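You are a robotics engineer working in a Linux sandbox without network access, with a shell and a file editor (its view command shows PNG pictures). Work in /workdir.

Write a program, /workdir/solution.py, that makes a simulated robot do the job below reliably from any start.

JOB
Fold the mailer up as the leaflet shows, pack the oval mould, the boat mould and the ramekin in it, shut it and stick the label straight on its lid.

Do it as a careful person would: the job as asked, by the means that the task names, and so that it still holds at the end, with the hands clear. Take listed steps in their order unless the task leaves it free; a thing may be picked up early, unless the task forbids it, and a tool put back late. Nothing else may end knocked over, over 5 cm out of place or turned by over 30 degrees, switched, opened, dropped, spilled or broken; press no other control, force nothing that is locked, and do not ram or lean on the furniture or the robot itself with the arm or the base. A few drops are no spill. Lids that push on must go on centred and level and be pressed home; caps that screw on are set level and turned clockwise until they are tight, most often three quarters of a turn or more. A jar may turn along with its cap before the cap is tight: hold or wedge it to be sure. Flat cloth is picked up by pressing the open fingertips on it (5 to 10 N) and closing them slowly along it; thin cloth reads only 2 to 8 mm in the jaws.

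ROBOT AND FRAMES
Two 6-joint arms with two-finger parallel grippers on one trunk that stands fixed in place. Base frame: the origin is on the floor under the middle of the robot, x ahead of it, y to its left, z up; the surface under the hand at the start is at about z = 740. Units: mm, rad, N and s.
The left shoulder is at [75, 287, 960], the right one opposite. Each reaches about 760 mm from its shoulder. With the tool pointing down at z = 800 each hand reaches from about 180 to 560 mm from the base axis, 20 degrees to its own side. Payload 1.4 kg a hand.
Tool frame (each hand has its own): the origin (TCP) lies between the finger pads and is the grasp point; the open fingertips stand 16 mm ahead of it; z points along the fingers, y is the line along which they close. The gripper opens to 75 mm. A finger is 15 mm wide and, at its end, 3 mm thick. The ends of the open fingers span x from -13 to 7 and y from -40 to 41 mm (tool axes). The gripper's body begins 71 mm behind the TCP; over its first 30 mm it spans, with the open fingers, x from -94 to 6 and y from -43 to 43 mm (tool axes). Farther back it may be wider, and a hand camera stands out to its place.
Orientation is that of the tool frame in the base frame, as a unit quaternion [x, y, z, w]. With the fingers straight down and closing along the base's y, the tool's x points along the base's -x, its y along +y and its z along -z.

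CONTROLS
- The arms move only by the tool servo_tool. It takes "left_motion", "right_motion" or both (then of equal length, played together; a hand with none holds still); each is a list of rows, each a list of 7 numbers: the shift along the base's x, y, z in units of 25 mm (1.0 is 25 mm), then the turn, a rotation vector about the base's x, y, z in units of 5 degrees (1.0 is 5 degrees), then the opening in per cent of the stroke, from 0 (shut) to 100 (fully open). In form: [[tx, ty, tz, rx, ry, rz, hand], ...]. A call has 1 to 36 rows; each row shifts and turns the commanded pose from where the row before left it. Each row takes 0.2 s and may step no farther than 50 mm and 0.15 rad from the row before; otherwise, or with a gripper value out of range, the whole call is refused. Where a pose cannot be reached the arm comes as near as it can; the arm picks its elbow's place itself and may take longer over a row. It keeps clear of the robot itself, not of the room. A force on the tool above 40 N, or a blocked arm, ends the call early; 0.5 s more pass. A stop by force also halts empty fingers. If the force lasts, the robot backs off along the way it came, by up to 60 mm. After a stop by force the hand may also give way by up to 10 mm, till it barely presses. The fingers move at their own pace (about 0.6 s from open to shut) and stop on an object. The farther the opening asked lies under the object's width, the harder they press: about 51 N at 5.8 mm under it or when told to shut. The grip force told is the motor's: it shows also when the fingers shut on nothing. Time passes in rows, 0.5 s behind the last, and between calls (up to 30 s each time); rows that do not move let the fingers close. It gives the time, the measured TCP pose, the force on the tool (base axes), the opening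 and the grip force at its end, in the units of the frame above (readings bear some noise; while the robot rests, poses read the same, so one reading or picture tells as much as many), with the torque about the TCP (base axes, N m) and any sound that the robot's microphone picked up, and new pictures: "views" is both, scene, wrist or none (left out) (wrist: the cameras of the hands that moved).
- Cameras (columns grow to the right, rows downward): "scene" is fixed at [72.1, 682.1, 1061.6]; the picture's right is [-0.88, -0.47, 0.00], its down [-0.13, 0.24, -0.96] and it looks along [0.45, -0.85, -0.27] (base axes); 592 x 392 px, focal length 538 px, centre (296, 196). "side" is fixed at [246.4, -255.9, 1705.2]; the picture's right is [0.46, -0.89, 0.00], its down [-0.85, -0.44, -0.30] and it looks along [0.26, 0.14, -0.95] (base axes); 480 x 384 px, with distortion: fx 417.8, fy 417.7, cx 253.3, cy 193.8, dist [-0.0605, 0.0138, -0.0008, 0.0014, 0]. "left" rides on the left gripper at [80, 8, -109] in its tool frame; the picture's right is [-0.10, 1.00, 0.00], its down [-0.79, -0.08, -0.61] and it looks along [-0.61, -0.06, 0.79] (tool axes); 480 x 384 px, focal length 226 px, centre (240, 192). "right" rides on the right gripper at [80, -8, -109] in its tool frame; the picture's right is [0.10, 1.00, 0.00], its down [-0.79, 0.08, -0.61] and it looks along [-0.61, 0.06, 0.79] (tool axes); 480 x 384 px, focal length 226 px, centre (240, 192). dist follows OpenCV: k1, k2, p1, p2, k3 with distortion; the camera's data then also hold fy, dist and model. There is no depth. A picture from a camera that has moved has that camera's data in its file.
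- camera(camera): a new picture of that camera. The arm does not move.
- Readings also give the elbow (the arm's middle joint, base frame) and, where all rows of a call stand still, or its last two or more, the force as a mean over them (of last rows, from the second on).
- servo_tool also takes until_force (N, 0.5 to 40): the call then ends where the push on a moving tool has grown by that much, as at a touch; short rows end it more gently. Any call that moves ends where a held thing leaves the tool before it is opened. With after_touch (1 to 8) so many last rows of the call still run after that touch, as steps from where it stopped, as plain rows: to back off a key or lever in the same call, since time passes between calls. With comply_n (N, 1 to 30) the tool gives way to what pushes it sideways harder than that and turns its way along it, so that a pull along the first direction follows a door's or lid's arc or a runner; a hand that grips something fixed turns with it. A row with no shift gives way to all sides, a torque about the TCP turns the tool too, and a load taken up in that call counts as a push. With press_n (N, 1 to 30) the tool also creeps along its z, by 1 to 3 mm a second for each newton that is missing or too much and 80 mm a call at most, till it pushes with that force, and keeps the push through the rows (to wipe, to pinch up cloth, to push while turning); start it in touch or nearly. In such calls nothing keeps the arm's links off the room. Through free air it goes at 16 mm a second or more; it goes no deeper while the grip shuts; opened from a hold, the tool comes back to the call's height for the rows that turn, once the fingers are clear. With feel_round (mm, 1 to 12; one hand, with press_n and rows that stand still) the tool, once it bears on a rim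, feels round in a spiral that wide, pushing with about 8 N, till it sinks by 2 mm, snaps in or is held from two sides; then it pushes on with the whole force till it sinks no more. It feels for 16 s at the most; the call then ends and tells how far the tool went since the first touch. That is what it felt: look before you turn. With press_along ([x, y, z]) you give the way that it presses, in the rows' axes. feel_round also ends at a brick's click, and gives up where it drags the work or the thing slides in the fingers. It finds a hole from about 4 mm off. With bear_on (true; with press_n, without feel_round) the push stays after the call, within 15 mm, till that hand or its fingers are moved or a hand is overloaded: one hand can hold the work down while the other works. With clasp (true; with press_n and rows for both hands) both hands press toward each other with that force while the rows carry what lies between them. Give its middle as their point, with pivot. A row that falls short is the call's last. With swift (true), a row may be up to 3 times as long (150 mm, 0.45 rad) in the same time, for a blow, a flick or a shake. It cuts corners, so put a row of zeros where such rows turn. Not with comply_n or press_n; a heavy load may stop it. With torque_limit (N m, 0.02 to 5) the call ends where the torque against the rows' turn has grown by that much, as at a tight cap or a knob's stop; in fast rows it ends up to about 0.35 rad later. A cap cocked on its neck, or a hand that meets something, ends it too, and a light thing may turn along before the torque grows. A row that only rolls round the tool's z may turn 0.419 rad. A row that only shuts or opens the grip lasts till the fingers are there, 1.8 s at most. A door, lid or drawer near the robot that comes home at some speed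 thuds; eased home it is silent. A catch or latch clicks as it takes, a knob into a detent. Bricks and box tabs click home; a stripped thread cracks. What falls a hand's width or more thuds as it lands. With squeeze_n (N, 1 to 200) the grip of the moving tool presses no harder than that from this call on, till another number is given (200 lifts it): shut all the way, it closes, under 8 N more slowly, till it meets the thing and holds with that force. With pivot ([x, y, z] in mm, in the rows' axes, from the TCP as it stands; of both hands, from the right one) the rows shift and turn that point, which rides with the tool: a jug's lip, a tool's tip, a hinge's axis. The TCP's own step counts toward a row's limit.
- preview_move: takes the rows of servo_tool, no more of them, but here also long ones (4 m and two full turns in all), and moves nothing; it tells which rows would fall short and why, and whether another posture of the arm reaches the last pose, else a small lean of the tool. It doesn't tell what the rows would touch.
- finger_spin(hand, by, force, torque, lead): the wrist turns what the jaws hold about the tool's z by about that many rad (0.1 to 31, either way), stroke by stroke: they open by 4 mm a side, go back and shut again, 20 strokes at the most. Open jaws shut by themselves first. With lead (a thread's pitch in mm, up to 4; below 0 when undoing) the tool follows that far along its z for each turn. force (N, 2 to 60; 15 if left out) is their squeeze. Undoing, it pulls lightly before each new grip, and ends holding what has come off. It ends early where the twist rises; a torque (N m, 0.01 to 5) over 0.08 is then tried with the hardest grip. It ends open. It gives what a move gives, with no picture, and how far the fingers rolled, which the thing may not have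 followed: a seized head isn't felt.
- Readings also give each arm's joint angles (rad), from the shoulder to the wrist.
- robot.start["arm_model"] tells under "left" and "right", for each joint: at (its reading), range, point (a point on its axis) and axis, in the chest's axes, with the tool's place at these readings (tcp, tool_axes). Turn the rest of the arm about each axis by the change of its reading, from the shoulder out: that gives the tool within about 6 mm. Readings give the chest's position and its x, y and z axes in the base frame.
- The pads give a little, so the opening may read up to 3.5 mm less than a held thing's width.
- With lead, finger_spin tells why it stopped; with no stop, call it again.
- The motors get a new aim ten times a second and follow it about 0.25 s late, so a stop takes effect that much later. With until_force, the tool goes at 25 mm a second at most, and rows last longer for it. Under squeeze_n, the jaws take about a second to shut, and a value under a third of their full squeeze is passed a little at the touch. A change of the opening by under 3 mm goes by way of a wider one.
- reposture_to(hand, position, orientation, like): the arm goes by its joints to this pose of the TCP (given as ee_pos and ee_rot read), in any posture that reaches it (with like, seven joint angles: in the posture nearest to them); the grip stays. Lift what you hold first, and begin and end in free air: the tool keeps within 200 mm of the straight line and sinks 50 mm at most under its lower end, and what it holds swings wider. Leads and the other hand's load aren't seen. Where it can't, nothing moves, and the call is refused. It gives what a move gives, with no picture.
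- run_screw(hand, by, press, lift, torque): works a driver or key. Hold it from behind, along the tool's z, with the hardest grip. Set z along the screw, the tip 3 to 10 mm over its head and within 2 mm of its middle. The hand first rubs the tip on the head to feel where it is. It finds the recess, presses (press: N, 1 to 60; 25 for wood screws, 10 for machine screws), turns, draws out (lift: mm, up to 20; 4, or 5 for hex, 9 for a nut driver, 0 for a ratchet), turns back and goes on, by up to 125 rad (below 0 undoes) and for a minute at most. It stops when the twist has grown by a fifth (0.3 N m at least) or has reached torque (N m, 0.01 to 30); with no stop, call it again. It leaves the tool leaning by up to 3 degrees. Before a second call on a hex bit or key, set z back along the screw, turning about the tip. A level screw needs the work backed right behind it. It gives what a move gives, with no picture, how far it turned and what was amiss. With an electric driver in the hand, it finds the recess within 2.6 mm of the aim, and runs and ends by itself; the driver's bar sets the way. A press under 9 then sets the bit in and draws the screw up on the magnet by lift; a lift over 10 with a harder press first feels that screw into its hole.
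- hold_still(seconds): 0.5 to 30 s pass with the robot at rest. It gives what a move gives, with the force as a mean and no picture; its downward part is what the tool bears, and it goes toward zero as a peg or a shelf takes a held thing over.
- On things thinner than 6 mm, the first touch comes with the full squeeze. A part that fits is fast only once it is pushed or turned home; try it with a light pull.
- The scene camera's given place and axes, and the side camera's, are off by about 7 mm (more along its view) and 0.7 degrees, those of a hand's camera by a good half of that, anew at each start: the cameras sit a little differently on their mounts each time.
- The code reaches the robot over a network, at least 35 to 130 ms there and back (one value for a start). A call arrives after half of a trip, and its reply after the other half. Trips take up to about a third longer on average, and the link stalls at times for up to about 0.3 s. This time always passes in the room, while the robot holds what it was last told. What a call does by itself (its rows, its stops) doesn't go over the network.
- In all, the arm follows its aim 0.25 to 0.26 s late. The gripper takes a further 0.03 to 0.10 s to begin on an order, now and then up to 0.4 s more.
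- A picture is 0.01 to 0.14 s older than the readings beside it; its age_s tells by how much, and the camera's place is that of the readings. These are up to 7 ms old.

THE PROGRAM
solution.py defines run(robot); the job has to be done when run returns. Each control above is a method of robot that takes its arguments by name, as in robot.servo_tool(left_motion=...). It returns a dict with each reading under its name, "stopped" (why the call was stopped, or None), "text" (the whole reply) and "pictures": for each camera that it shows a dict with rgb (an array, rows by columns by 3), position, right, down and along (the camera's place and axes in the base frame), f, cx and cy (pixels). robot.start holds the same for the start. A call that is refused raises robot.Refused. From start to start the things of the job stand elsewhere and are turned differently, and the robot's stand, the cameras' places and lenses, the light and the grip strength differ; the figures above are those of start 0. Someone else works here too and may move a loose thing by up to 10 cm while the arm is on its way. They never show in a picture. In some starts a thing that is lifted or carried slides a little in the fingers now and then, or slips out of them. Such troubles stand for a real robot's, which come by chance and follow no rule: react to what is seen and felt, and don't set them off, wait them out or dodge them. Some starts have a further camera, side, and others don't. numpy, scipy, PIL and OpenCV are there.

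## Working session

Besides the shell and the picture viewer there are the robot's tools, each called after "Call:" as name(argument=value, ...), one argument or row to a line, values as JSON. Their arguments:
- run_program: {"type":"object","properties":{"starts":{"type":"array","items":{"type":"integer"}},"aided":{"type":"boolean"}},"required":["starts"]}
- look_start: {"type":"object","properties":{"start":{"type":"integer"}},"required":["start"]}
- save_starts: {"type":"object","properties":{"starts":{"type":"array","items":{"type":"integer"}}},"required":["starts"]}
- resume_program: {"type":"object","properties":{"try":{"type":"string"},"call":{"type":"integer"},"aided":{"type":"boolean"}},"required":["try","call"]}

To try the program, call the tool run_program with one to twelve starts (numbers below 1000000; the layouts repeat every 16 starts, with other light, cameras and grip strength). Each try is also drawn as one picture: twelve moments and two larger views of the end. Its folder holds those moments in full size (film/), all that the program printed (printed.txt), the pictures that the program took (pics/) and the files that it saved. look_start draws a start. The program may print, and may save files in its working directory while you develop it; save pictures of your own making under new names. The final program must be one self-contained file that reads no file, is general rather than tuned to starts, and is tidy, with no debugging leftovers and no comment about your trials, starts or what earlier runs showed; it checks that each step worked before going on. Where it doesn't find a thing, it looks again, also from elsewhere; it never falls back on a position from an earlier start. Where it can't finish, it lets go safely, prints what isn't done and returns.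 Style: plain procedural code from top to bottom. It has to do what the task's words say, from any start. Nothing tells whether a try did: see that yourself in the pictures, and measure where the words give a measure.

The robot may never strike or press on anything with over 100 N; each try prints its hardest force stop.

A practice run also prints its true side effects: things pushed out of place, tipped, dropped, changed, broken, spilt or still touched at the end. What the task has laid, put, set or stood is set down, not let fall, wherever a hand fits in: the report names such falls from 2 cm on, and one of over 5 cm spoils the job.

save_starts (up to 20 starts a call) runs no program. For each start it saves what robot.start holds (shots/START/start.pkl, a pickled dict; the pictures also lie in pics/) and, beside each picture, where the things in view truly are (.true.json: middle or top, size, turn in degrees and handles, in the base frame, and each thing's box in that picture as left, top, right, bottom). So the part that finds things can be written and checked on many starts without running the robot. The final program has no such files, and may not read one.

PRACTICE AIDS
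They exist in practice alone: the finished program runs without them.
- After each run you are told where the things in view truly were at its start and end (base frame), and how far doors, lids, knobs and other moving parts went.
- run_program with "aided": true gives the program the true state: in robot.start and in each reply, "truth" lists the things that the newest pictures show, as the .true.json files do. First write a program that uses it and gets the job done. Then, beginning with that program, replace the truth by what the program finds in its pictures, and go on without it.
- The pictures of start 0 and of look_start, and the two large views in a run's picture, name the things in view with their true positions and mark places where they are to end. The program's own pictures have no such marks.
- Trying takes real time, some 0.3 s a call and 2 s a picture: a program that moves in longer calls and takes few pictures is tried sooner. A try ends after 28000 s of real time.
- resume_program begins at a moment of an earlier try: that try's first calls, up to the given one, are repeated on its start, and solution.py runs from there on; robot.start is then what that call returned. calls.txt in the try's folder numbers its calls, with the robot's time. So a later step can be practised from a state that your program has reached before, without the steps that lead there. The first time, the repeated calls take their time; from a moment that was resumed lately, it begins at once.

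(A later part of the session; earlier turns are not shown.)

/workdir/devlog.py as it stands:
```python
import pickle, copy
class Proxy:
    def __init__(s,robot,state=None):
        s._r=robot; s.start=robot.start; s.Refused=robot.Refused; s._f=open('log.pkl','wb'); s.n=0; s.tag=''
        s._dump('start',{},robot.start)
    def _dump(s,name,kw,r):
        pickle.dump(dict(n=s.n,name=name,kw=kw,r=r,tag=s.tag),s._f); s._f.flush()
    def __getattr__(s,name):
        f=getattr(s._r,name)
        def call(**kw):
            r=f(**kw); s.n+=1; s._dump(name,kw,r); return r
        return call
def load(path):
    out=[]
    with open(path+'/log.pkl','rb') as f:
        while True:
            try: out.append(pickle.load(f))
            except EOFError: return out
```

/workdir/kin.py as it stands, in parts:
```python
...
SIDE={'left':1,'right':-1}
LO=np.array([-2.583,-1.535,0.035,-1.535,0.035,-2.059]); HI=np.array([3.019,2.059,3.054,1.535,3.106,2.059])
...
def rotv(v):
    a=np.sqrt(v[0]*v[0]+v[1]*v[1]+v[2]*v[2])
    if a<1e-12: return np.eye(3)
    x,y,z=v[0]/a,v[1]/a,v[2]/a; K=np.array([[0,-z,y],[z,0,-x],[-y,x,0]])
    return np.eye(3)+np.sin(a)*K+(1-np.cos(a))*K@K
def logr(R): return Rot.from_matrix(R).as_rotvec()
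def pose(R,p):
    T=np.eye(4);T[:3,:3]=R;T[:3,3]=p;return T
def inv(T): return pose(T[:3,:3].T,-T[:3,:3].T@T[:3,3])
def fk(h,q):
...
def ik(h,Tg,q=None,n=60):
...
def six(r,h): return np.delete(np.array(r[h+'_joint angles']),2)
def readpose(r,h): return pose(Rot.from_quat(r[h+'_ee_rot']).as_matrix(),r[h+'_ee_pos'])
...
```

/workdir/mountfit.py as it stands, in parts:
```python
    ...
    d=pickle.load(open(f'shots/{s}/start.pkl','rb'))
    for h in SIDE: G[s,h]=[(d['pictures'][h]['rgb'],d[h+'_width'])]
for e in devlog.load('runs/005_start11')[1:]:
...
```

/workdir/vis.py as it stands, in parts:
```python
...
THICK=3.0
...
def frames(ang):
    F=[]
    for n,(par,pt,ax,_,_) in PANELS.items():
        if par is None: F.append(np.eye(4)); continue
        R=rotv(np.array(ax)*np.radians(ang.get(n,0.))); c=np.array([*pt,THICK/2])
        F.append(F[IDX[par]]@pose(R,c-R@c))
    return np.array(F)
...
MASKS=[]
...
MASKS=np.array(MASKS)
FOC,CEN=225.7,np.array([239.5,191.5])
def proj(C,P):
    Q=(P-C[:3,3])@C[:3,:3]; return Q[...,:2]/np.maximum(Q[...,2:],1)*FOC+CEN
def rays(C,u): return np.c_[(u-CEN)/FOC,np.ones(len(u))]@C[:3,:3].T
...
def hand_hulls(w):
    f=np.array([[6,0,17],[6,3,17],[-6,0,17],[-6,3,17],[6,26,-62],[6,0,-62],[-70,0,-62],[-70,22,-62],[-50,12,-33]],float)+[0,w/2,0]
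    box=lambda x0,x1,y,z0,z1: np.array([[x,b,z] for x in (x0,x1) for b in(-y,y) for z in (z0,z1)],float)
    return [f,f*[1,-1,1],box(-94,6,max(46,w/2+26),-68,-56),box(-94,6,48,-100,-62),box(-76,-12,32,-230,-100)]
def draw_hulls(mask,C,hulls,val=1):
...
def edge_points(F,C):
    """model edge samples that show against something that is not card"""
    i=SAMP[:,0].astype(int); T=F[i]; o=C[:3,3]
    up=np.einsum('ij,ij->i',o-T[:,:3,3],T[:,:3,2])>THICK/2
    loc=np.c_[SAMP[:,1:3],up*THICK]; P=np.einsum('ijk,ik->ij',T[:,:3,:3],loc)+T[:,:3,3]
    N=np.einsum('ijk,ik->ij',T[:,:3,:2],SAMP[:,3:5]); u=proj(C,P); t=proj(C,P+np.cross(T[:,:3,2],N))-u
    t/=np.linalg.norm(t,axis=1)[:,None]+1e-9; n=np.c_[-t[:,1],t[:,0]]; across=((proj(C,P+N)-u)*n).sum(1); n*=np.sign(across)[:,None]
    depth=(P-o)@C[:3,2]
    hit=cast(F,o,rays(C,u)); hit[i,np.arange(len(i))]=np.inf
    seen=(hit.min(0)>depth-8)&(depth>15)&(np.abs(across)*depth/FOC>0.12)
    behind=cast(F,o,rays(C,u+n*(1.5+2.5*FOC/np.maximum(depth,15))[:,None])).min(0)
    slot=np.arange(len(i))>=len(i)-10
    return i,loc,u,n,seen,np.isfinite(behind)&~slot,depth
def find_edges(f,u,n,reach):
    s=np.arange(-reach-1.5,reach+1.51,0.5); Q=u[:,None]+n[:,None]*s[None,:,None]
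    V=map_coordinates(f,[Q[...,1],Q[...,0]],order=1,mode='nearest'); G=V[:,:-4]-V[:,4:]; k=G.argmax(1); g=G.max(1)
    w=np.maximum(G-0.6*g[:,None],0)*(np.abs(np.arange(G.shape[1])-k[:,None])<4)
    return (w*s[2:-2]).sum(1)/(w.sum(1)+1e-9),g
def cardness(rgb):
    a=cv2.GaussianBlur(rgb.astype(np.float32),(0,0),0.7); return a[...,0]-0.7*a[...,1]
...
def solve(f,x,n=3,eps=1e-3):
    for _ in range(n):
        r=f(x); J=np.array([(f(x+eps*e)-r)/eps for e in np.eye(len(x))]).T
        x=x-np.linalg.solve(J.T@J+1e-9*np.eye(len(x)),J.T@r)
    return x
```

```bash
cd /workdir
cat > core.py <<'E'
import numpy as np
from kin import *
HANDS=('left','right')
OTHER={'left':'right','right':'left'}
KP=np.array([80,80,80,10,10,10.])
BAND=np.radians([[-0.55,-1.7,-1.5,-1.0,-0.75,-0.85],[0.55,1.6,0.9,1.1,0.65,0.8]])
PLAY=np.radians([0.11,0.1,0.05,0.05,0.07,0.03])
FLEX=np.radians([0,0.13,0.1,0.6,0.7,0.2])
TIP=np.array([1,0,16.])
TABLE=740.
S={}
def mark(name): pass
def sag(h,q):
    T,P,A=fk(h,q)
    c=np.array([(P[1]+P[2])/2,(P[2]+P[3])/2,(P[3]+P[4])/2,P[5],T[:3,3]+T[:3,:3]@[-35,0,-90]]); m=np.array([1.2,0.9,0.45,0.35,0.7])*9.81e-3
    tau=[0]+[A[j]@np.cross(m[j-1:]@(c[j-1:]-P[j]),[0,0,-1]) for j in range(1,6)]
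    return FLEX*(tau-np.array([0,7,6,0.3,0,0]))
def begin(r):
    for h in HANDS:
        q=six(r,h)
        S[h]=dict(q=q,qc=q.copy(),Tc=readpose(r,h),band=BAND.copy(),way=np.zeros(6),off=np.zeros(6),grip=r[h+'_width'],F=np.zeros(3))
        S[h]['aim']=true_pose(h)
    S['r']=r
def joints(h):
    s=S[h]; return s['q']+s['off']+sag(h,s['q'])
def true_pose(h): return fk(h,joints(h))[0]
def at(T,p): return np.asarray(p,float)@T[:3,:3].T+T[:3,3]
def tip(h,pt=TIP): return at(true_pose(h),pt)
def tool(az,tilt,roll,p,pt=TIP):
    R=rotv([0,0,np.radians(az)])@rotv([0,np.radians(180-tilt),0])@rotv([0,0,np.radians(roll)])
    return pose(R,np.array(p,float)-R@pt)
def shifted(T,d): return pose(T[:3,:3],T[:3,3]+d)
def line(T0,T1,step=25,rstep=0.1,pt=TIP):
    a,b=at(T0,pt),at(T1,pt); rv=logr(T1[:3,:3]@T0[:3,:3].T)
    n=int(max(1,np.ceil(np.linalg.norm(b-a)/step),np.ceil(np.linalg.norm(rv)/rstep)))
    out=[]
    for t in np.arange(1,n+1)/n:
        R=rotv(rv*t)@T0[:3,:3]; out.append(pose(R,a+(b-a)*t-R@pt))
    return out
def commands(h,track):
    s=S[h]; q=s['q'].copy(); way=s['way'].copy(); seed=joints(h); out=[]; driven=np.zeros(6,bool)
    for T,g,F in track:
        seed,err=ik(h,T,seed)
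        if err>3: print('unreachable',h,T[:3,3].round(),round(err,1),seed.round(2))
        qd=seed-s['off']; qd=qd-sag(h,qd); d=qd-q; go=np.abs(d)>np.radians([0.06,0.06,0.08,0.12,0.15,0.3])
        way=np.where(go,np.sign(d),way); q=np.where(go,qd,q); driven|=go
        load=np.zeros(6)
        if np.any(F):
            Tt,P,A=fk(h,seed); load=np.cross(A,at(Tt,TIP)-P)@F/1000/KP
        lead=np.where(way>0,s['band'][1],np.where(way<0,s['band'][0],0))
        out.append((np.clip(q+lead+load,LO,HI),g,way,q))
    return out,driven
def take(r):
    S['r']=r
    for h in HANDS: S[h]['q']=six(r,h)-PLAY*S[h]['way']
def play(robot,tracks,views='none',learn=True,**opts):
    n=max(len(t) for t in tracks.values()); plan={}; driven={}
    for h,t in tracks.items(): plan[h],driven[h]=commands(h,t+[t[-1]]*(n-len(t)))
    last={h:S[h]['Tc'] for h in plan}; rows={h:[] for h in plan}
    for k in range(n):
        Ts={h:fk(h,plan[h][k][0])[0] for h in plan}
        ds={h:np.r_[Ts[h][:3,3]-last[h][:3,3],logr(Ts[h][:3,:3]@last[h][:3,:3].T)] for h in plan}
        m=int(max(max(np.linalg.norm(d[:3])/49,np.linalg.norm(d[3:])/0.148) for d in ds.values()))+1
        for h,d in ds.items():
            rows[h]+=[[*map(float,d[:3]/m/25),*map(float,np.degrees(d[3:])/m/5),float(np.clip(plan[h][k][1]/0.75,0,100))]]*m
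        last=Ts
    total=len(next(iter(rows.values())))
    for a in range(0,total,36):
        r=robot.servo_tool(views=views if a+36>=total else 'none',**{h+'_motion':rows[h][a:a+36] for h in plan},**opts)
        for h in plan: S[h]['way']=plan[h][-1][2]; S[h]['grip']=tracks[h][-1][1]
        take(r)
        if r['stopped']:
            print('STOP',r['stopped'])
            for h in plan: S[h].update(qc=six(r,h),Tc=readpose(r,h),way=np.zeros(6),aim=true_pose(h),F=np.zeros(3))
            return r
        for k in r:
            if 'reach' in k or 'clear' in k: print('NOTE',k,r[k])
    for h in plan:
        s=S[h]; s.update(qc=plan[h][-1][0],Tc=last[h],aim=tracks[h][-1][0],F=tracks[h][-1][2])
        if learn and not np.any(s['F']):
            short=np.clip(plan[h][-1][3]-s['q'],-0.01,0.01)
            for j in np.flatnonzero(driven[h]): s['band'][int(s['way'][j]>0),j]+=0.6*short[j]
    return r
def track(h,poses,grip=None,F=(0,0,0),step=25,rstep=0.1,still=1,start=None):
    g=S[h]['grip'] if grip is None else grip; T0=S[h]['aim'] if start is None else start; out=[]
    for T in poses: out+=line(T0,T,step,rstep); T0=T
    return [(T,g,np.array(F,float)) for T in out+[T0]*still]
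def miss(h): return tip(h)-at(S[h]['aim'],TIP)
def settle(robot,hands,tol=1.2):
    for i in range(4):
        off=[h for h in hands if np.linalg.norm(miss(h))>tol]
        if not off: break
        play(robot,{h:track(h,[],still=1) for h in off})
def go(robot,h,*poses,views='none',tol=None,learn=True,opts={},**kw):
    r=play(robot,{h:track(h,poses,**kw)},views,learn,**opts)
    if tol is not None: settle(robot,[h],tol)
    return S['r']
E
cat > cal.py <<'E'
from core import *
from vis import *
MOUNT={'left':pose(rotv([-0.496,-0.5479,1.6017]),[80.12,7.89,-108.47]),'right':pose(rotv([-0.5337,-0.4839,1.4153]),[79.84,-7.92,-109.5])}
FINGER=np.array([[5,26.6,-61],[5,21.3,-42],[5,12.2,-22],[5,6,-3],[5.5,2.9,16],[5.5,0.1,16],[-3.5,-0.2,16],[-10.7,-1.1,5],[-45.8,1.2,-33]])
FLAT=frames({})
def nudge(T,x): return T@pose(rotv(np.radians(x[:3])),x[3:6])
def planar(x,y,a): return pose(rotv([0,0,np.radians(a)]),[x,y,TABLE])
def heading(B): return np.degrees(np.arctan2(B[1,0],B[0,0]))
def arm_hulls(h):
    T,P,A=fk(h,joints(h)); cube=np.array([[a,b,c] for a in(-1,1) for b in(-1,1) for c in(-1,1)],float)
    out=[at(T,H) for H in hand_hulls(S['r'][h+'_width'])]+[at(T,np.r_[cube*16+[88,0,-118],cube*6+[-20,0,-118]])]
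    return out+[np.r_[P[2]+cube*38,P[3]+cube*38],np.r_[P[3]+cube*35,P[4]+cube*35,P[4]*1.9-P[5]*0.9+cube*30]]
def view_of(h,pic):
    M=S[h].get('mount',MOUNT[h]); C=true_pose(h)@M
    own=np.zeros((384,480),np.uint8); draw_hulls(own,M,hand_hulls(S['r'][h+'_width']))
    mask=cv2.dilate(own,np.ones((9,9) if 'mount' in S[h] else (25,25))); mask[:4]=mask[-4:]=1; mask[:,:4]=mask[:,-4:]=1
    other=np.zeros_like(own); draw_hulls(other,C,arm_hulls(OTHER[h])); mask|=cv2.dilate(other,np.ones((9,9)))
    return dict(h=h,rgb=pic['rgb'],f=cardness(pic['rgb']),mask=mask,q=S[h]['q']+sag(h,S[h]['q']),C=C,width=S['r'][h+'_width'])
def look(robot,h):
    r=robot.camera(camera=h); return view_of(h,r['pictures'][h])
def colours(rgb):
    a=cv2.GaussianBlur(rgb.astype(np.float32),(0,0),0.8)+3
    grey=np.median(a[345:380,170:310].reshape(-1,3),0); a=a*(grey.mean()/grey*[0.98,0.98,1.04])**0.7
    total=a.sum(2); rg=(a[...,0]-a[...,1])/total; gb=(a[...,1]-a[...,2])/total
    return (rg>0.04)&(gb>0.035)&(gb<rg*2.2)&(total>70),(rg<-0.04)&(gb>0)
def fit_mount(h,views):
    t=np.concatenate([k+(np.arange(n)+1)/(n+1) for k,n in enumerate([4,4,4,5,3,3,3,5])]); k=t.astype(int)
    D=FINGER[k+1]-FINGER[k]; P=FINGER[k]+D*(t-k)[:,None]+[0,37.45,0]
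    P=np.r_[P,P*[1,-1,1]]; D=np.r_[D,-D*[1,-1,1]]; M=MOUNT[h]
    d=proj(M,P+D*0.01)-proj(M,P); n=np.c_[-d[:,1],d[:,0]]/np.linalg.norm(d,axis=1)[:,None]
    fs=[cv2.GaussianBlur(v['rgb'].astype(np.float32),(0,0),0.6)@np.float32([0.7,1,-0.7]) for v in views if v['width']>73]
    g=np.arange(-11,11.1,1.); ts=np.stack(np.meshgrid(g,g,g[::2]),-1).reshape(-1,3)
    Q=((P-M[:3,3])@M[:3,:3])[None]-ts[:,None]; U=Q[...,:2]/Q[...,2:]*FOC+CEN; score=0
    for f in fs:
        f=np.log(np.maximum(cv2.GaussianBlur(f,(0,0),0.8),0)+10); s=lambda U:map_coordinates(f,[U[...,1],U[...,0]],order=1)
        score=score+np.clip(s(U+2*n)-s(U-2*n),0,0.5).sum(1)
    x=np.r_[0,0,0,ts[score.argmax()]]
    for reach in (4,3,2,2,2):
        u=proj(nudge(M,x),P); found=[find_edges(-f,u,n,reach) for f in fs]
        off=np.array([o for o,_ in found]); w=np.array([g>12 for _,g in found])/np.sqrt(1+(off/(reach/4))**2)/np.sqrt(len(fs))
        x=solve(lambda x:np.r_[((((proj(nudge(M,x),P)-u)*n).sum(1)-off)*w).ravel(),x*[2,2,2,.2,.2,.2]],x,1)
    return nudge(M,x)
def blank_distance():
    m=MASKS.max(0); m=cv2.morphologyEx(m,cv2.MORPH_CLOSE,np.ones((5,5)))
    return cv2.distanceTransform(1-m,cv2.DIST_L2,5)-cv2.distanceTransform(m,cv2.DIST_L2,5)
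BLANK=blank_distance()
def blank_gap(p): return map_coordinates(BLANK,[p[...,1]+400,p[...,0]+400],order=1,mode='nearest')
def on_plane(C,u,z):
    d=rays(C,u); return C[:3,3]+d*((z-C[2,3])/np.minimum(d[:,2],-0.05))[:,None]
def card_contour(v):
    """pixels where the largest patch of card borders on the green table, and pixels within that patch"""
    card,green=colours(v['rgb']); card=cv2.morphologyEx(np.uint8(card&(v['mask']==0)),cv2.MORPH_OPEN,np.ones((5,5)))
    n,lab,stats,_=cv2.connectedComponentsWithStats(card)
    if n<2 or stats[1:,4].max()<1500: return None
    card=np.uint8(np.isin(lab,1+np.flatnonzero(stats[1:,4]>0.15*stats[1:,4].max())))
    edge=(card>cv2.erode(card,np.ones((3,3))))&(cv2.dilate(np.uint8(green),np.ones((7,7)))>0)&(cv2.dilate(v['mask'],np.ones((5,5)))==0)
    pick=lambda m,n:np.argwhere(m)[:,::-1][::max(1,int(m.sum())//n)].astype(float)
    return pick(edge,150),pick(card>0,60)
def find_blank(v):
    """the flat blank's pose, searched for over the whole table"""
    found=card_contour(v)
    if found is None or len(found[0])<40: return None
    edge,inside=found; E=on_plane(v['C'],edge,TABLE+THICK)[:,:2]; I=on_plane(v['C'],inside,TABLE+THICK)[:,:2]
    g=np.stack(np.meshgrid(np.arange(200,600,12.),np.arange(-300,230,12.)),-1).reshape(-1,1,2); best=[]
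    for a in np.arange(-60,61,6.):
        R=planar(0,0,a)[:2,:2]; cost=np.minimum(np.abs(blank_gap((E[::2]-g)@R)),25).mean(1)+np.clip(blank_gap((I-g)@R),0,25).mean(1)
        best.append((cost.min(),*g[cost.argmin(),0],a))
    fits=[rough_fit(v,planar(*b[1:]),edge) for b in sorted(best)[:4]]
    cost,C=min(fits,key=lambda f:f[0])
    return C if cost<1.5 else None
def rough_fit(v,B,edge,scales=(12,8,6,4,3,2,2)):
    C=inv(B)@v['C']; x=np.zeros(6)
    def gaps(x):
        Cx=nudge(C,x); P=on_plane(Cx,edge,THICK); return blank_gap(P)*FOC/np.linalg.norm(P-Cx[:3,3],axis=1)
    for c in scales:
        for _ in range(2):
            w=1/np.sqrt(1+(gaps(x)/c)**2); x=solve(lambda x:np.r_[gaps(x)*w,x*np.repeat([0.5,0.06],3)*c],x,1,0.05)
    return np.median(np.abs(gaps(x))),nudge(C,x)
def match_edges(v,F,C,reach):
    i,loc,u,n,seen,oncard,_=edge_points(F,C); k=np.clip(np.int32(u),0,[479,383])
    ok=np.flatnonzero(seen&~oncard&(v['mask'][k[:,1],k[:,0]]==0))
    off,g=find_edges(v['f'],u[ok],n[ok],reach); good=g>6; k=ok[good]
    return i[k],loc[k],u[k]+n[k]*off[good,None],n[k],len(ok)
def edge_gaps(F,C,m):
    T=F[m[0]]; return ((proj(C,np.einsum('ijk,ik->ij',T[:,:3,:3],m[1])+T[:,:3,3])-m[2])*m[3]).sum(1)
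def fine_fit(v,C):
    for reach in (5,4,3,2,2):
        m=match_edges(v,FLAT,C,reach); w=1/np.sqrt(1+(edge_gaps(FLAT,C,m)/(reach/4))**2)
        C=nudge(C,solve(lambda x:np.r_[edge_gaps(FLAT,nudge(C,x),m)*w,x*0.1],np.zeros(6),1))
    good=np.abs(edge_gaps(FLAT,C,m))<0.8
    return C,tuple(a[good] for a in m[:4]),good.sum()/max(m[4],1)
def fit_arms(views,B):
    """joint offsets, camera leans and the blank's pose that explain all views together"""
    def unpack(x): return {h:(np.radians(x[3+12*k:9+12*k]),nudge(S[h]['mount'],x[9+12*k:15+12*k])) for k,h in enumerate(HANDS)},planar(*x[:3])
    def cost(x,pixels):
        arms,B=unpack(x); out=[]
        for v in views:
            off,M=arms[v['h']]; T=fk(v['h'],v['q']+off)[0]; C=inv(B)@T@M
            if pixels: out.append(edge_gaps(FLAT,C,v['match'])*3/np.sqrt(len(v['match'][0])))
            out.append(np.r_[at(inv(C),[0,0,0])-at(inv(v['seen']),[0,0,0]),logr(C[:3,:3].T@v['seen'][:3,:3])*150]*(0.15 if pixels else 0.5))
            out.append((T[:3,3]-fk(v['h'],v['q'])[0][:3,3])/25)
        return np.concatenate(out+[x[3:]/np.tile([2,4,4,5,3,4,.3,.3,.3,.6,.6,.6],2)])
    x=np.r_[B[0,3],B[1,3],heading(B),np.zeros(24)]
    x=solve(lambda x:cost(x,True),solve(lambda x:cost(x,False),x,3),2)
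    arms,B=unpack(x)
    for v in views: v['rms']=np.sqrt(np.mean(edge_gaps(FLAT,inv(B)@fk(v['h'],v['q']+arms[v['h']][0])[0]@arms[v['h']][1],v['match'])**2))
    return arms,B
def gaze(h,az,tilt,roll,target,dist):
    """tool pose whose camera has the target in the free part of its picture"""
    T=tool(az,tilt,roll,[0,0,0]); C=T@MOUNT[h]; d=C[:3,:3]@[0,-0.36,0.93]
    return shifted(T,np.array(target)-d*dist-C[:3,3])
def rest(h): return tool(-20*SIDE[h],15,0,[330,230*SIDE[h],930])
def measure_blank(v,B=None):
    C=None
    if B is not None:
        found=card_contour(v)
        if found is not None and len(found[0])>30:
            cost,C=rough_fit(v,B,found[0]); C=C if cost<1.5 else None
    C=find_blank(v) if C is None else C
    if C is None: return False
    v['seen'],v['match'],share=fine_fit(v,C); v['share']=share
    return share>0.45 and len(v['match'][0])>50
def flatten(B): return planar(B[0,3],B[1,3],heading(B))
def calibrate(robot):
    views=[]; every=[]; B=None
    for y in (150,60,240):
        play(robot,{h:track(h,[tool(-15*SIDE[h],12,0,[350,SIDE[h]*max(y,120)+(y<100)*-70,960])],grip=75,step=40,still=2) for h in HANDS})
        for h in HANDS:
            v=look(robot,h); every.append(v)
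            if measure_blank(v): views.append(v)
        if views: break
    if not views: return False
    for h in HANDS: S[h]['mount']=fit_mount(h,[v for v in every if v['h']==h])
    arms,B=fit_arms(views,flatten(views[0]['C']@inv(views[0]['seen'])))
    for h in HANDS: S[h]['off']=arms[h][0]; S[h]['aim']=true_pose(h)
    for h in HANDS:
        s=SIDE[h]; az=np.degrees(np.arctan2(B[1,3]-300*s,B[0,3]-60)); o=OTHER[h]
        for k,(da,tilt,roll,y,dist) in enumerate([(0,30,0,30,260),(-25,40,-65,60,230),(-20,20,20,70,240),(25,25,50,0,250)]):
            T=gaze(h,az+da*s,tilt,roll*s,at(B,[20,y*s,0]),dist)
            T=shifted(T,[0,0,max(0,TABLE+75-at(T,TIP)[2])])
            if ik(h,T,joints(h))[1]>3: print('skip',h,k); continue
            tracks={h:track(h,[T],step=40,rstep=0.13,still=2)}
            if k==0: tracks[o]=track(o,[shifted(rest(o),[0,-60*s+B[1,3]/2,0])],step=40,rstep=0.13)
            play(robot,tracks); v=look(robot,h); every.append(v)
            if measure_blank(v,B): views.append(v)
    for h in HANDS: S[h]['mount']=fit_mount(h,[v for v in every if v['h']==h])
    arms,B=fit_arms(views,B)
    for h in HANDS: S[h]['off'],S[h]['mount']=arms[h]; S[h]['aim']=true_pose(h)
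    S['box']=B
    print('cal',len(every),[(v['h'][0],len(v['match'][0]),round(float(v['share']),2),round(float(v['rms']),1)) for v in views],B[:2,3].round(1),round(heading(B),1),*[np.degrees(S[h]['off']).round(1) for h in HANDS])
    return True
E
cat > dev.py <<'E'
import sys,pickle,os,builtins,time,traceback
import numpy as np, devlog, core
np.set_printoptions(precision=1,suppress=True,linewidth=200)
R=[None]
def short(n): return n[7:].replace('left ','L').replace('right ','R').replace('front ear','fear').replace('back ear','bear').replace(' wall','').replace('wall ','').replace('lid wing','wing').replace('tuck ','')
def truth():
    t=R[0].last.get('truth') or []
    return ' '.join(f"{short(a['name'])}={a['now']:.0f}" for a in t if 'now' in a and abs(a['now'])>1.5)+' '+' '.join(f"@{a['centre']} {a['yaw']+90:.0f} t{a['tilt']}" for a in t if a['name']=='mailer')
def P(*a): print(*a,truth())
def mark(name):
    pickle.dump((R[0].n,core.S),open(f'mark_{name}.pkl','wb')); print('MARK',name)
def launch(robot,fn,resume=None):
    robot=devlog.Proxy(robot); R[0]=robot; f=open('out.txt','w'); t0=time.time()
    builtins.print=lambda *a,**k:(f.write(' '.join(map(str,(robot.n,)+a))+'\n'),f.flush())
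    for m in list(sys.modules.values()):
        if getattr(m,'__file__','') and str(m.__file__).startswith('/workdir/') and hasattr(m,'mark'): m.mark=mark; m.note=P
    if resume:
        robot.n,s=pickle.load(open(resume,'rb')); core.S.update(s)
    else: core.begin(robot.start)
    try: fn(robot)
    except Exception: print(traceback.format_exc())
    print('END real',round(time.time()-t0),'cpu',round(time.process_time()),'sim',robot.last.get('time_s'))
E
python3 - <<'E'
s=open('/workdir/devlog.py').read()
s=s.replace("s.n=0; s.tag=''","s.n=0; s.tag=''; s.last=robot.start").replace("s._dump(name,kw,r); return r","s._dump(name,kw,r); s.last=r; return r")
open('/workdir/devlog.py','w').write(s)
E
cat > mk.sh <<'E'
#!/bin/bash
# usage: mk.sh module func [run mark]   -> writes stub; prints call number for resume
RES=None
if [ -n "$3" ]; then RES="'/workdir/runs/$3/mark_$4.pkl'"; python3 -c "import pickle;print('resume call',pickle.load(open($RES,'rb'))[0])"; fi
cat > /workdir/solution.py <<EE
import sys,os
os.environ['OPENBLAS_NUM_THREADS']='1'
sys.path.insert(0,'/workdir')
import dev,$1
def run(robot): dev.launch(robot,$1.$2,$RES)
EE
E
chmod +x mk.sh
cat > exp4.py <<'E'
from cal import *
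from dev import P,mark
def run(robot):
    calibrate(robot); P(); mark('cal')
E
./mk.sh exp4 run
python3 - <<'E'
from cal import *
import pickle,json,time
for s in range(16):
    d=pickle.load(open(f'shots/{s}/start.pkl','rb')); begin(d); o=[]
    m=[t for t in json.load(open(f'shots/{s}/pics/000_scene.true.json'))['things'] if t['name']=='mailer'][0]
    for h in HANDS:
        v=view_of(h,d['pictures'][h]); t=time.time(); ok=measure_blank(v)
        if 'seen' in v: B=v['C']@inv(v['seen']); o.append((bool(ok),round(float(v['share']),2),len(v['match'][0]),(B[:3,3]-m['centre']).round().tolist(),round(heading(B)-90-m['yaw']),round(time.time()-t,1)))
        else: o.append(None)
    print(s,o)
E
```

```text
0 [(True, 0.96, 223, [-1.0, 10.0, 1.0], 2, 1.5), (True, 0.92, 217, [-9.0, -8.0, 1.0], -3, 1.4)]
1 [(True, 0.96, 157, [-6.0, 25.0, -16.0], 1, 1.9), (True, 0.93, 170, [-7.0, 28.0, 17.0], 4, 1.5)]
2 [(True, 0.93, 104, [41.0, 28.0, -3.0], 4, 1.9), (True, 0.85, 125, [4.0, 2.0, -5.0], 0, 2.0)]
3 [(True, 0.96, 196, [-2.0, -16.0, 6.0], 0, 1.3), (True, 0.92, 209, [16.0, 3.0, 7.0], 0, 1.5)]
4 [(True, 0.91, 192, [-12.0, 10.0, -11.0], -3, 1.3), (True, 0.91, 208, [8.0, -4.0, -6.0], 1, 1.4)]
5 [(True, 0.85, 82, [18.0, 2.0, 5.0], 1, 1.8), (True, 0.94, 233, [-9.0, 3.0, 3.0], 2, 1.8)]
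6 [(True, 0.97, 114, [24.0, -3.0, 21.0], 3, 1.4), (True, 0.98, 203, [21.0, -7.0, -1.0], -4, 1.4)]
7 [(True, 0.96, 187, [5.0, 15.0, -5.0], 3, 1.4), (True, 0.96, 230, [-25.0, -4.0, -8.0], 3, 1.4)]
8 [None, (True, 0.96, 172, [5.0, -3.0, -7.0], 2, 1.4)]
9 [(True, 0.8, 153, [-9.0, -12.0, 12.0], -1, 1.4), (True, 0.74, 157, [-8.0, 5.0, 7.0], 5, 1.5)]
10 [(True, 0.89, 94, [10.0, 14.0, -13.0], 3, 1.5), (True, 1.0, 196, [12.0, 4.0, 0.0], 2, 1.6)]
11 [(True, 0.93, 194, [-19.0, 15.0, -9.0], -2, 2.1), (True, 0.78, 171, [9.0, -2.0, -6.0], 1, 1.3)]
12 [(True, 0.88, 183, [8.0, -16.0, 20.0], 1, 1.4), (True, 0.9, 204, [0.0, -5.0, -4.0], -1, 1.7)]
13 [(True, 0.91, 145, [-29.0, 12.0, -17.0], -3, 1.6), (True, 0.8, 193, [-6.0, -12.0, 0.0], -1, 1.4)]
14 [(True, 0.94, 183, [-1.0, 3.0, 1.0], 3, 1.3), (True, 0.97, 220, [-4.0, -3.0, -5.0], -1, 1.4)]
15 [(True, 0.88, 183, [12.0, -8.0, 8.0], 6, 2.0), (True, 0.91, 144, [13.0, 10.0, 5.0], 0, 1.7)]
```

```bash
cd /workdir && ls && cat solution.py && cat exp4.py && cat dev.py && cat mk.sh
```

```text
__pycache__
cal.py
calan.py
calan2.py
calan3.py
core.py
dev.py
devlog.py
exp1.py
exp2.py
exp3.py
exp4.py
kin.py
mk.sh
mkstub.sh
mont.py
mountfit.py
outl.py
outl2.py
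pics
runs
shape.py
shots
solution.py
start0
vis.py
import sys,os
os.environ['OPENBLAS_NUM_THREADS']='1'
sys.path.insert(0,'/workdir')
import dev,exp4
def run(robot): dev.launch(robot,exp4.run,None)
from cal import *
from dev import P,mark
def run(robot):
    calibrate(robot); P(); mark('cal')
import sys,pickle,os,builtins,time,traceback
import numpy as np, devlog, core
np.set_printoptions(precision=1,suppress=True,linewidth=200)
R=[None]
def short(n): return n[7:].replace('left ','L').replace('right ','R').replace('front ear','fear').replace('back ear','bear').replace(' wall','').replace('wall ','').replace('lid wing','wing').replace('tuck ','')
def truth():
    t=R[0].last.get('truth') or []
    return ' '.join(f"{short(a['name'])}={a['now']:.0f}" for a in t if 'now' in a and abs(a['now'])>1.5)+' '+' '.join(f"@{a['centre']} {a['yaw']+90:.0f} t{a['tilt']}" for a in t if a['name']=='mailer')
def P(*a): print(*a,truth())
def mark(name):
    pickle.dump((R[0].n,core.S),open(f'mark_{name}.pkl','wb')); print('MARK',name)
def launch(robot,fn,resume=None):
    robot=devlog.Proxy(robot); R[0]=robot; f=open('out.txt','w'); t0=time.time()
    builtins.print=lambda *a,**k:(f.write(' '.join(map(str,(robot.n,)+a))+'\n'),f.flush())
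    for m in list(sys.modules.values()):
        if getattr(m,'__file__','') and str(m.__file__).startswith('/workdir/') and hasattr(m,'mark'): m.mark=mark; m.note=P
    if resume:
        robot.n,s=pickle.load(open(resume,'rb')); core.S.update(s)
    else: core.begin(robot.start)
    try: fn(robot)
    except Exception: print(traceback.format_exc())
    print('END real',round(time.time()-t0),'cpu',round(time.process_time()),'sim',robot.last.get('time_s'))
#!/bin/bash
# usage: mk.sh module func [run mark]   -> writes stub; prints call number for resume
RES=None
if [ -n "$3" ]; then RES="'/workdir/runs/$3/mark_$4.pkl'"; python3 -c "import pickle;print('resume call',pickle.load(open($RES,'rb'))[0])"; fi
cat > /workdir/solution.py <<EE
import sys,os
os.environ['OPENBLAS_NUM_THREADS']='1'
sys.path.insert(0,'/workdir')
import dev,$1
def run(robot): dev.launch(robot,$1.$2,$RES)
EE
```

```bash
cd /workdir && cat kin.py core.py
```

```text
import numpy as np
from scipy.spatial.transform import Rotation as Rot
SIDE={'left':1,'right':-1}
LO=np.array([-2.583,-1.535,0.035,-1.535,0.035,-2.059]); HI=np.array([3.019,2.059,3.054,1.535,3.106,2.059])
Q0=np.array([0,0,np.pi/2,0,np.pi/2,0])
def rotv(v):
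    a=np.sqrt(v[0]*v[0]+v[1]*v[1]+v[2]*v[2])
    if a<1e-12: return np.eye(3)
    x,y,z=v[0]/a,v[1]/a,v[2]/a; K=np.array([[0,-z,y],[z,0,-x],[-y,x,0]])
    return np.eye(3)+np.sin(a)*K+(1-np.cos(a))*K@K
def logr(R): return Rot.from_matrix(R).as_rotvec()
def pose(R,p):
    T=np.eye(4);T[:3,:3]=R;T[:3,3]=p;return T
def inv(T): return pose(T[:3,:3].T,-T[:3,:3].T@T[:3,3])
def fk(h,q):
    s=SIDE[h]
    P=np.array([[60,0,919.],[80,0,960],[80,0,1224],[325,0,1284],[399,0,1284],[434.3,0,1284]])+[0,300*s,0]
    A=np.array([[0,0,-s],[0,1,0],[0,1,0],[0,1,0],[0,0,s],[-s,0,0.]])
    R=np.eye(3);t=np.zeros(3);Pw=[];Aw=[]
    for j in range(6):
        Pw.append(R@P[j]+t);Aw.append(R@A[j])
        r=rotv(A[j]*(q[j]-Q0[j])); t=t+R@(P[j]-r@P[j]); R=R@r
    T=pose(R@np.array([[0,0,1],[0,1,0],[-1,0,0.]]),R@np.array([565.3,300*s,1240])+t)
    return T,np.array(Pw),np.array(Aw)
def jac(T,P,A): return np.vstack([np.cross(A,T[:3,3]-P).T,A.T])
def ik(h,Tg,q=None,n=60):
    q=np.array([0.5,0.5,1.2,1.0,1.57,0.]) if q is None else np.array(q,float)
    W=np.array([1,1,1,200,200,200.])
    for i in range(n):
        T,P,A=fk(h,q); e=np.r_[Tg[:3,3]-T[:3,3],logr(Tg[:3,:3]@T[:3,:3].T)]*W
        if np.abs(e).max()<0.02: break
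        J=jac(T,P,A)*W[:,None]
        d=np.linalg.solve(J.T@J+100*np.eye(6),J.T@e); d*=min(1,0.4/np.abs(d).max())
        q=np.clip(q+d,LO,HI)
    return q,np.linalg.norm(e)
def six(r,h): return np.delete(np.array(r[h+'_joint angles']),2)
def readpose(r,h): return pose(Rot.from_quat(r[h+'_ee_rot']).as_matrix(),r[h+'_ee_pos'])
def campose(c): return pose(np.column_stack([c['right'],c['down'],c['along']]),c['position'])
import numpy as np
from kin import *
HANDS=('left','right')
OTHER={'left':'right','right':'left'}
KP=np.array([80,80,80,10,10,10.])
BAND=np.radians([[-0.55,-1.7,-1.5,-1.0,-0.75,-0.85],[0.55,1.6,0.9,1.1,0.65,0.8]])
PLAY=np.radians([0.11,0.1,0.05,0.05,0.07,0.03])
FLEX=np.radians([0,0.13,0.1,0.6,0.7,0.2])
TIP=np.array([1,0,16.])
TABLE=740.
S={}
def mark(name): pass
def sag(h,q):
    T,P,A=fk(h,q)
    c=np.array([(P[1]+P[2])/2,(P[2]+P[3])/2,(P[3]+P[4])/2,P[5],T[:3,3]+T[:3,:3]@[-35,0,-90]]); m=np.array([1.2,0.9,0.45,0.35,0.7])*9.81e-3
    tau=[0]+[A[j]@np.cross(m[j-1:]@(c[j-1:]-P[j]),[0,0,-1]) for j in range(1,6)]
    return FLEX*(tau-np.array([0,7,6,0.3,0,0]))
def begin(r):
    for h in HANDS:
        q=six(r,h)
        S[h]=dict(q=q,qc=q.copy(),Tc=readpose(r,h),band=BAND.copy(),way=np.zeros(6),off=np.zeros(6),grip=r[h+'_width'],F=np.zeros(3))
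        S[h]['aim']=true_pose(h)
    S['r']=r
def joints(h):
    s=S[h]; return s['q']+s['off']+sag(h,s['q'])
def true_pose(h): return fk(h,joints(h))[0]
def at(T,p): return np.asarray(p,float)@T[:3,:3].T+T[:3,3]
def tip(h,pt=TIP): return at(true_pose(h),pt)
def tool(az,tilt,roll,p,pt=TIP):
    R=rotv([0,0,np.radians(az)])@rotv([0,np.radians(180-tilt),0])@rotv([0,0,np.radians(roll)])
    return pose(R,np.array(p,float)-R@pt)
def shifted(T,d): return pose(T[:3,:3],T[:3,3]+d)
def line(T0,T1,step=25,rstep=0.1,pt=TIP):
    a,b=at(T0,pt),at(T1,pt); rv=logr(T1[:3,:3]@T0[:3,:3].T)
    n=int(max(1,np.ceil(np.linalg.norm(b-a)/step),np.ceil(np.linalg.norm(rv)/rstep)))
    out=[]
    for t in np.arange(1,n+1)/n:
        R=rotv(rv*t)@T0[:3,:3]; out.append(pose(R,a+(b-a)*t-R@pt))
    return out
def commands(h,track):
    s=S[h]; q=s['q'].copy(); way=s['way'].copy(); seed=joints(h); out=[]; driven=np.zeros(6,bool)
    for T,g,F in track:
        seed,err=ik(h,T,seed)
        if err>3: print('unreachable',h,T[:3,3].round(),round(err,1),seed.round(2))
        qd=seed-s['off']; qd=qd-sag(h,qd); d=qd-q; go=np.abs(d)>np.radians([0.06,0.06,0.08,0.12,0.15,0.3])
        way=np.where(go,np.sign(d),way); q=np.where(go,qd,q); driven|=go
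        load=np.zeros(6)
        if np.any(F):
            Tt,P,A=fk(h,seed); load=np.cross(A,at(Tt,TIP)-P)@F/1000/KP
        lead=np.where(way>0,s['band'][1],np.where(way<0,s['band'][0],0))
        out.append((np.clip(q+lead+load,LO,HI),g,way,q))
    return out,driven
def take(r):
    S['r']=r
    for h in HANDS: S[h]['q']=six(r,h)-PLAY*S[h]['way']
def play(robot,tracks,views='none',learn=True,**opts):
    n=max(len(t) for t in tracks.values()); plan={}; driven={}
    for h,t in tracks.items(): plan[h],driven[h]=commands(h,t+[t[-1]]*(n-len(t)))
    last={h:S[h]['Tc'] for h in plan}; rows={h:[] for h in plan}
    for k in range(n):
        Ts={h:fk(h,plan[h][k][0])[0] for h in plan}
        ds={h:np.r_[Ts[h][:3,3]-last[h][:3,3],logr(Ts[h][:3,:3]@last[h][:3,:3].T)] for h in plan}
        m=int(max(max(np.linalg.norm(d[:3])/49,np.linalg.norm(d[3:])/0.148) for d in ds.values()))+1
        for h,d in ds.items():
            rows[h]+=[[*map(float,d[:3]/m/25),*map(float,np.degrees(d[3:])/m/5),float(np.clip(plan[h][k][1]/0.75,0,100))]]*m
        last=Ts
    total=len(next(iter(rows.values())))
    for a in range(0,total,36):
        r=robot.servo_tool(views=views if a+36>=total else 'none',**{h+'_motion':rows[h][a:a+36] for h in plan},**opts)
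        for h in plan: S[h]['way']=plan[h][-1][2]; S[h]['grip']=tracks[h][-1][1]
        take(r)
        if r['stopped']:
            print('STOP',r['stopped'])
            for h in plan: S[h].update(qc=six(r,h),Tc=readpose(r,h),way=np.zeros(6),aim=true_pose(h),F=np.zeros(3))
            return r
        for k in r:
            if 'reach' in k or 'clear' in k: print('NOTE',k,r[k])
    for h in plan:
        s=S[h]; s.update(qc=plan[h][-1][0],Tc=last[h],aim=tracks[h][-1][0],F=tracks[h][-1][2])
        if learn and not np.any(s['F']):
            short=np.clip(plan[h][-1][3]-s['q'],-0.01,0.01)
            for j in np.flatnonzero(driven[h]): s['band'][int(s['way'][j]>0),j]+=0.6*short[j]
    return r
def track(h,poses,grip=None,F=(0,0,0),step=25,rstep=0.1,still=1,start=None):
    g=S[h]['grip'] if grip is None else grip; T0=S[h]['aim'] if start is None else start; out=[]
    for T in poses: out+=line(T0,T,step,rstep); T0=T
    return [(T,g,np.array(F,float)) for T in out+[T0]*still]
def miss(h): return tip(h)-at(S[h]['aim'],TIP)
def settle(robot,hands,tol=1.2):
    for i in range(4):
        off=[h for h in hands if np.linalg.norm(miss(h))>tol]
        if not off: break
        play(robot,{h:track(h,[],still=1) for h in off})
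def go(robot,h,*poses,views='none',tol=None,learn=True,opts={},**kw):
    r=play(robot,{h:track(h,poses,**kw)},views,learn,**opts)
    if tol is not None: settle(robot,[h],tol)
    return S['r']
```

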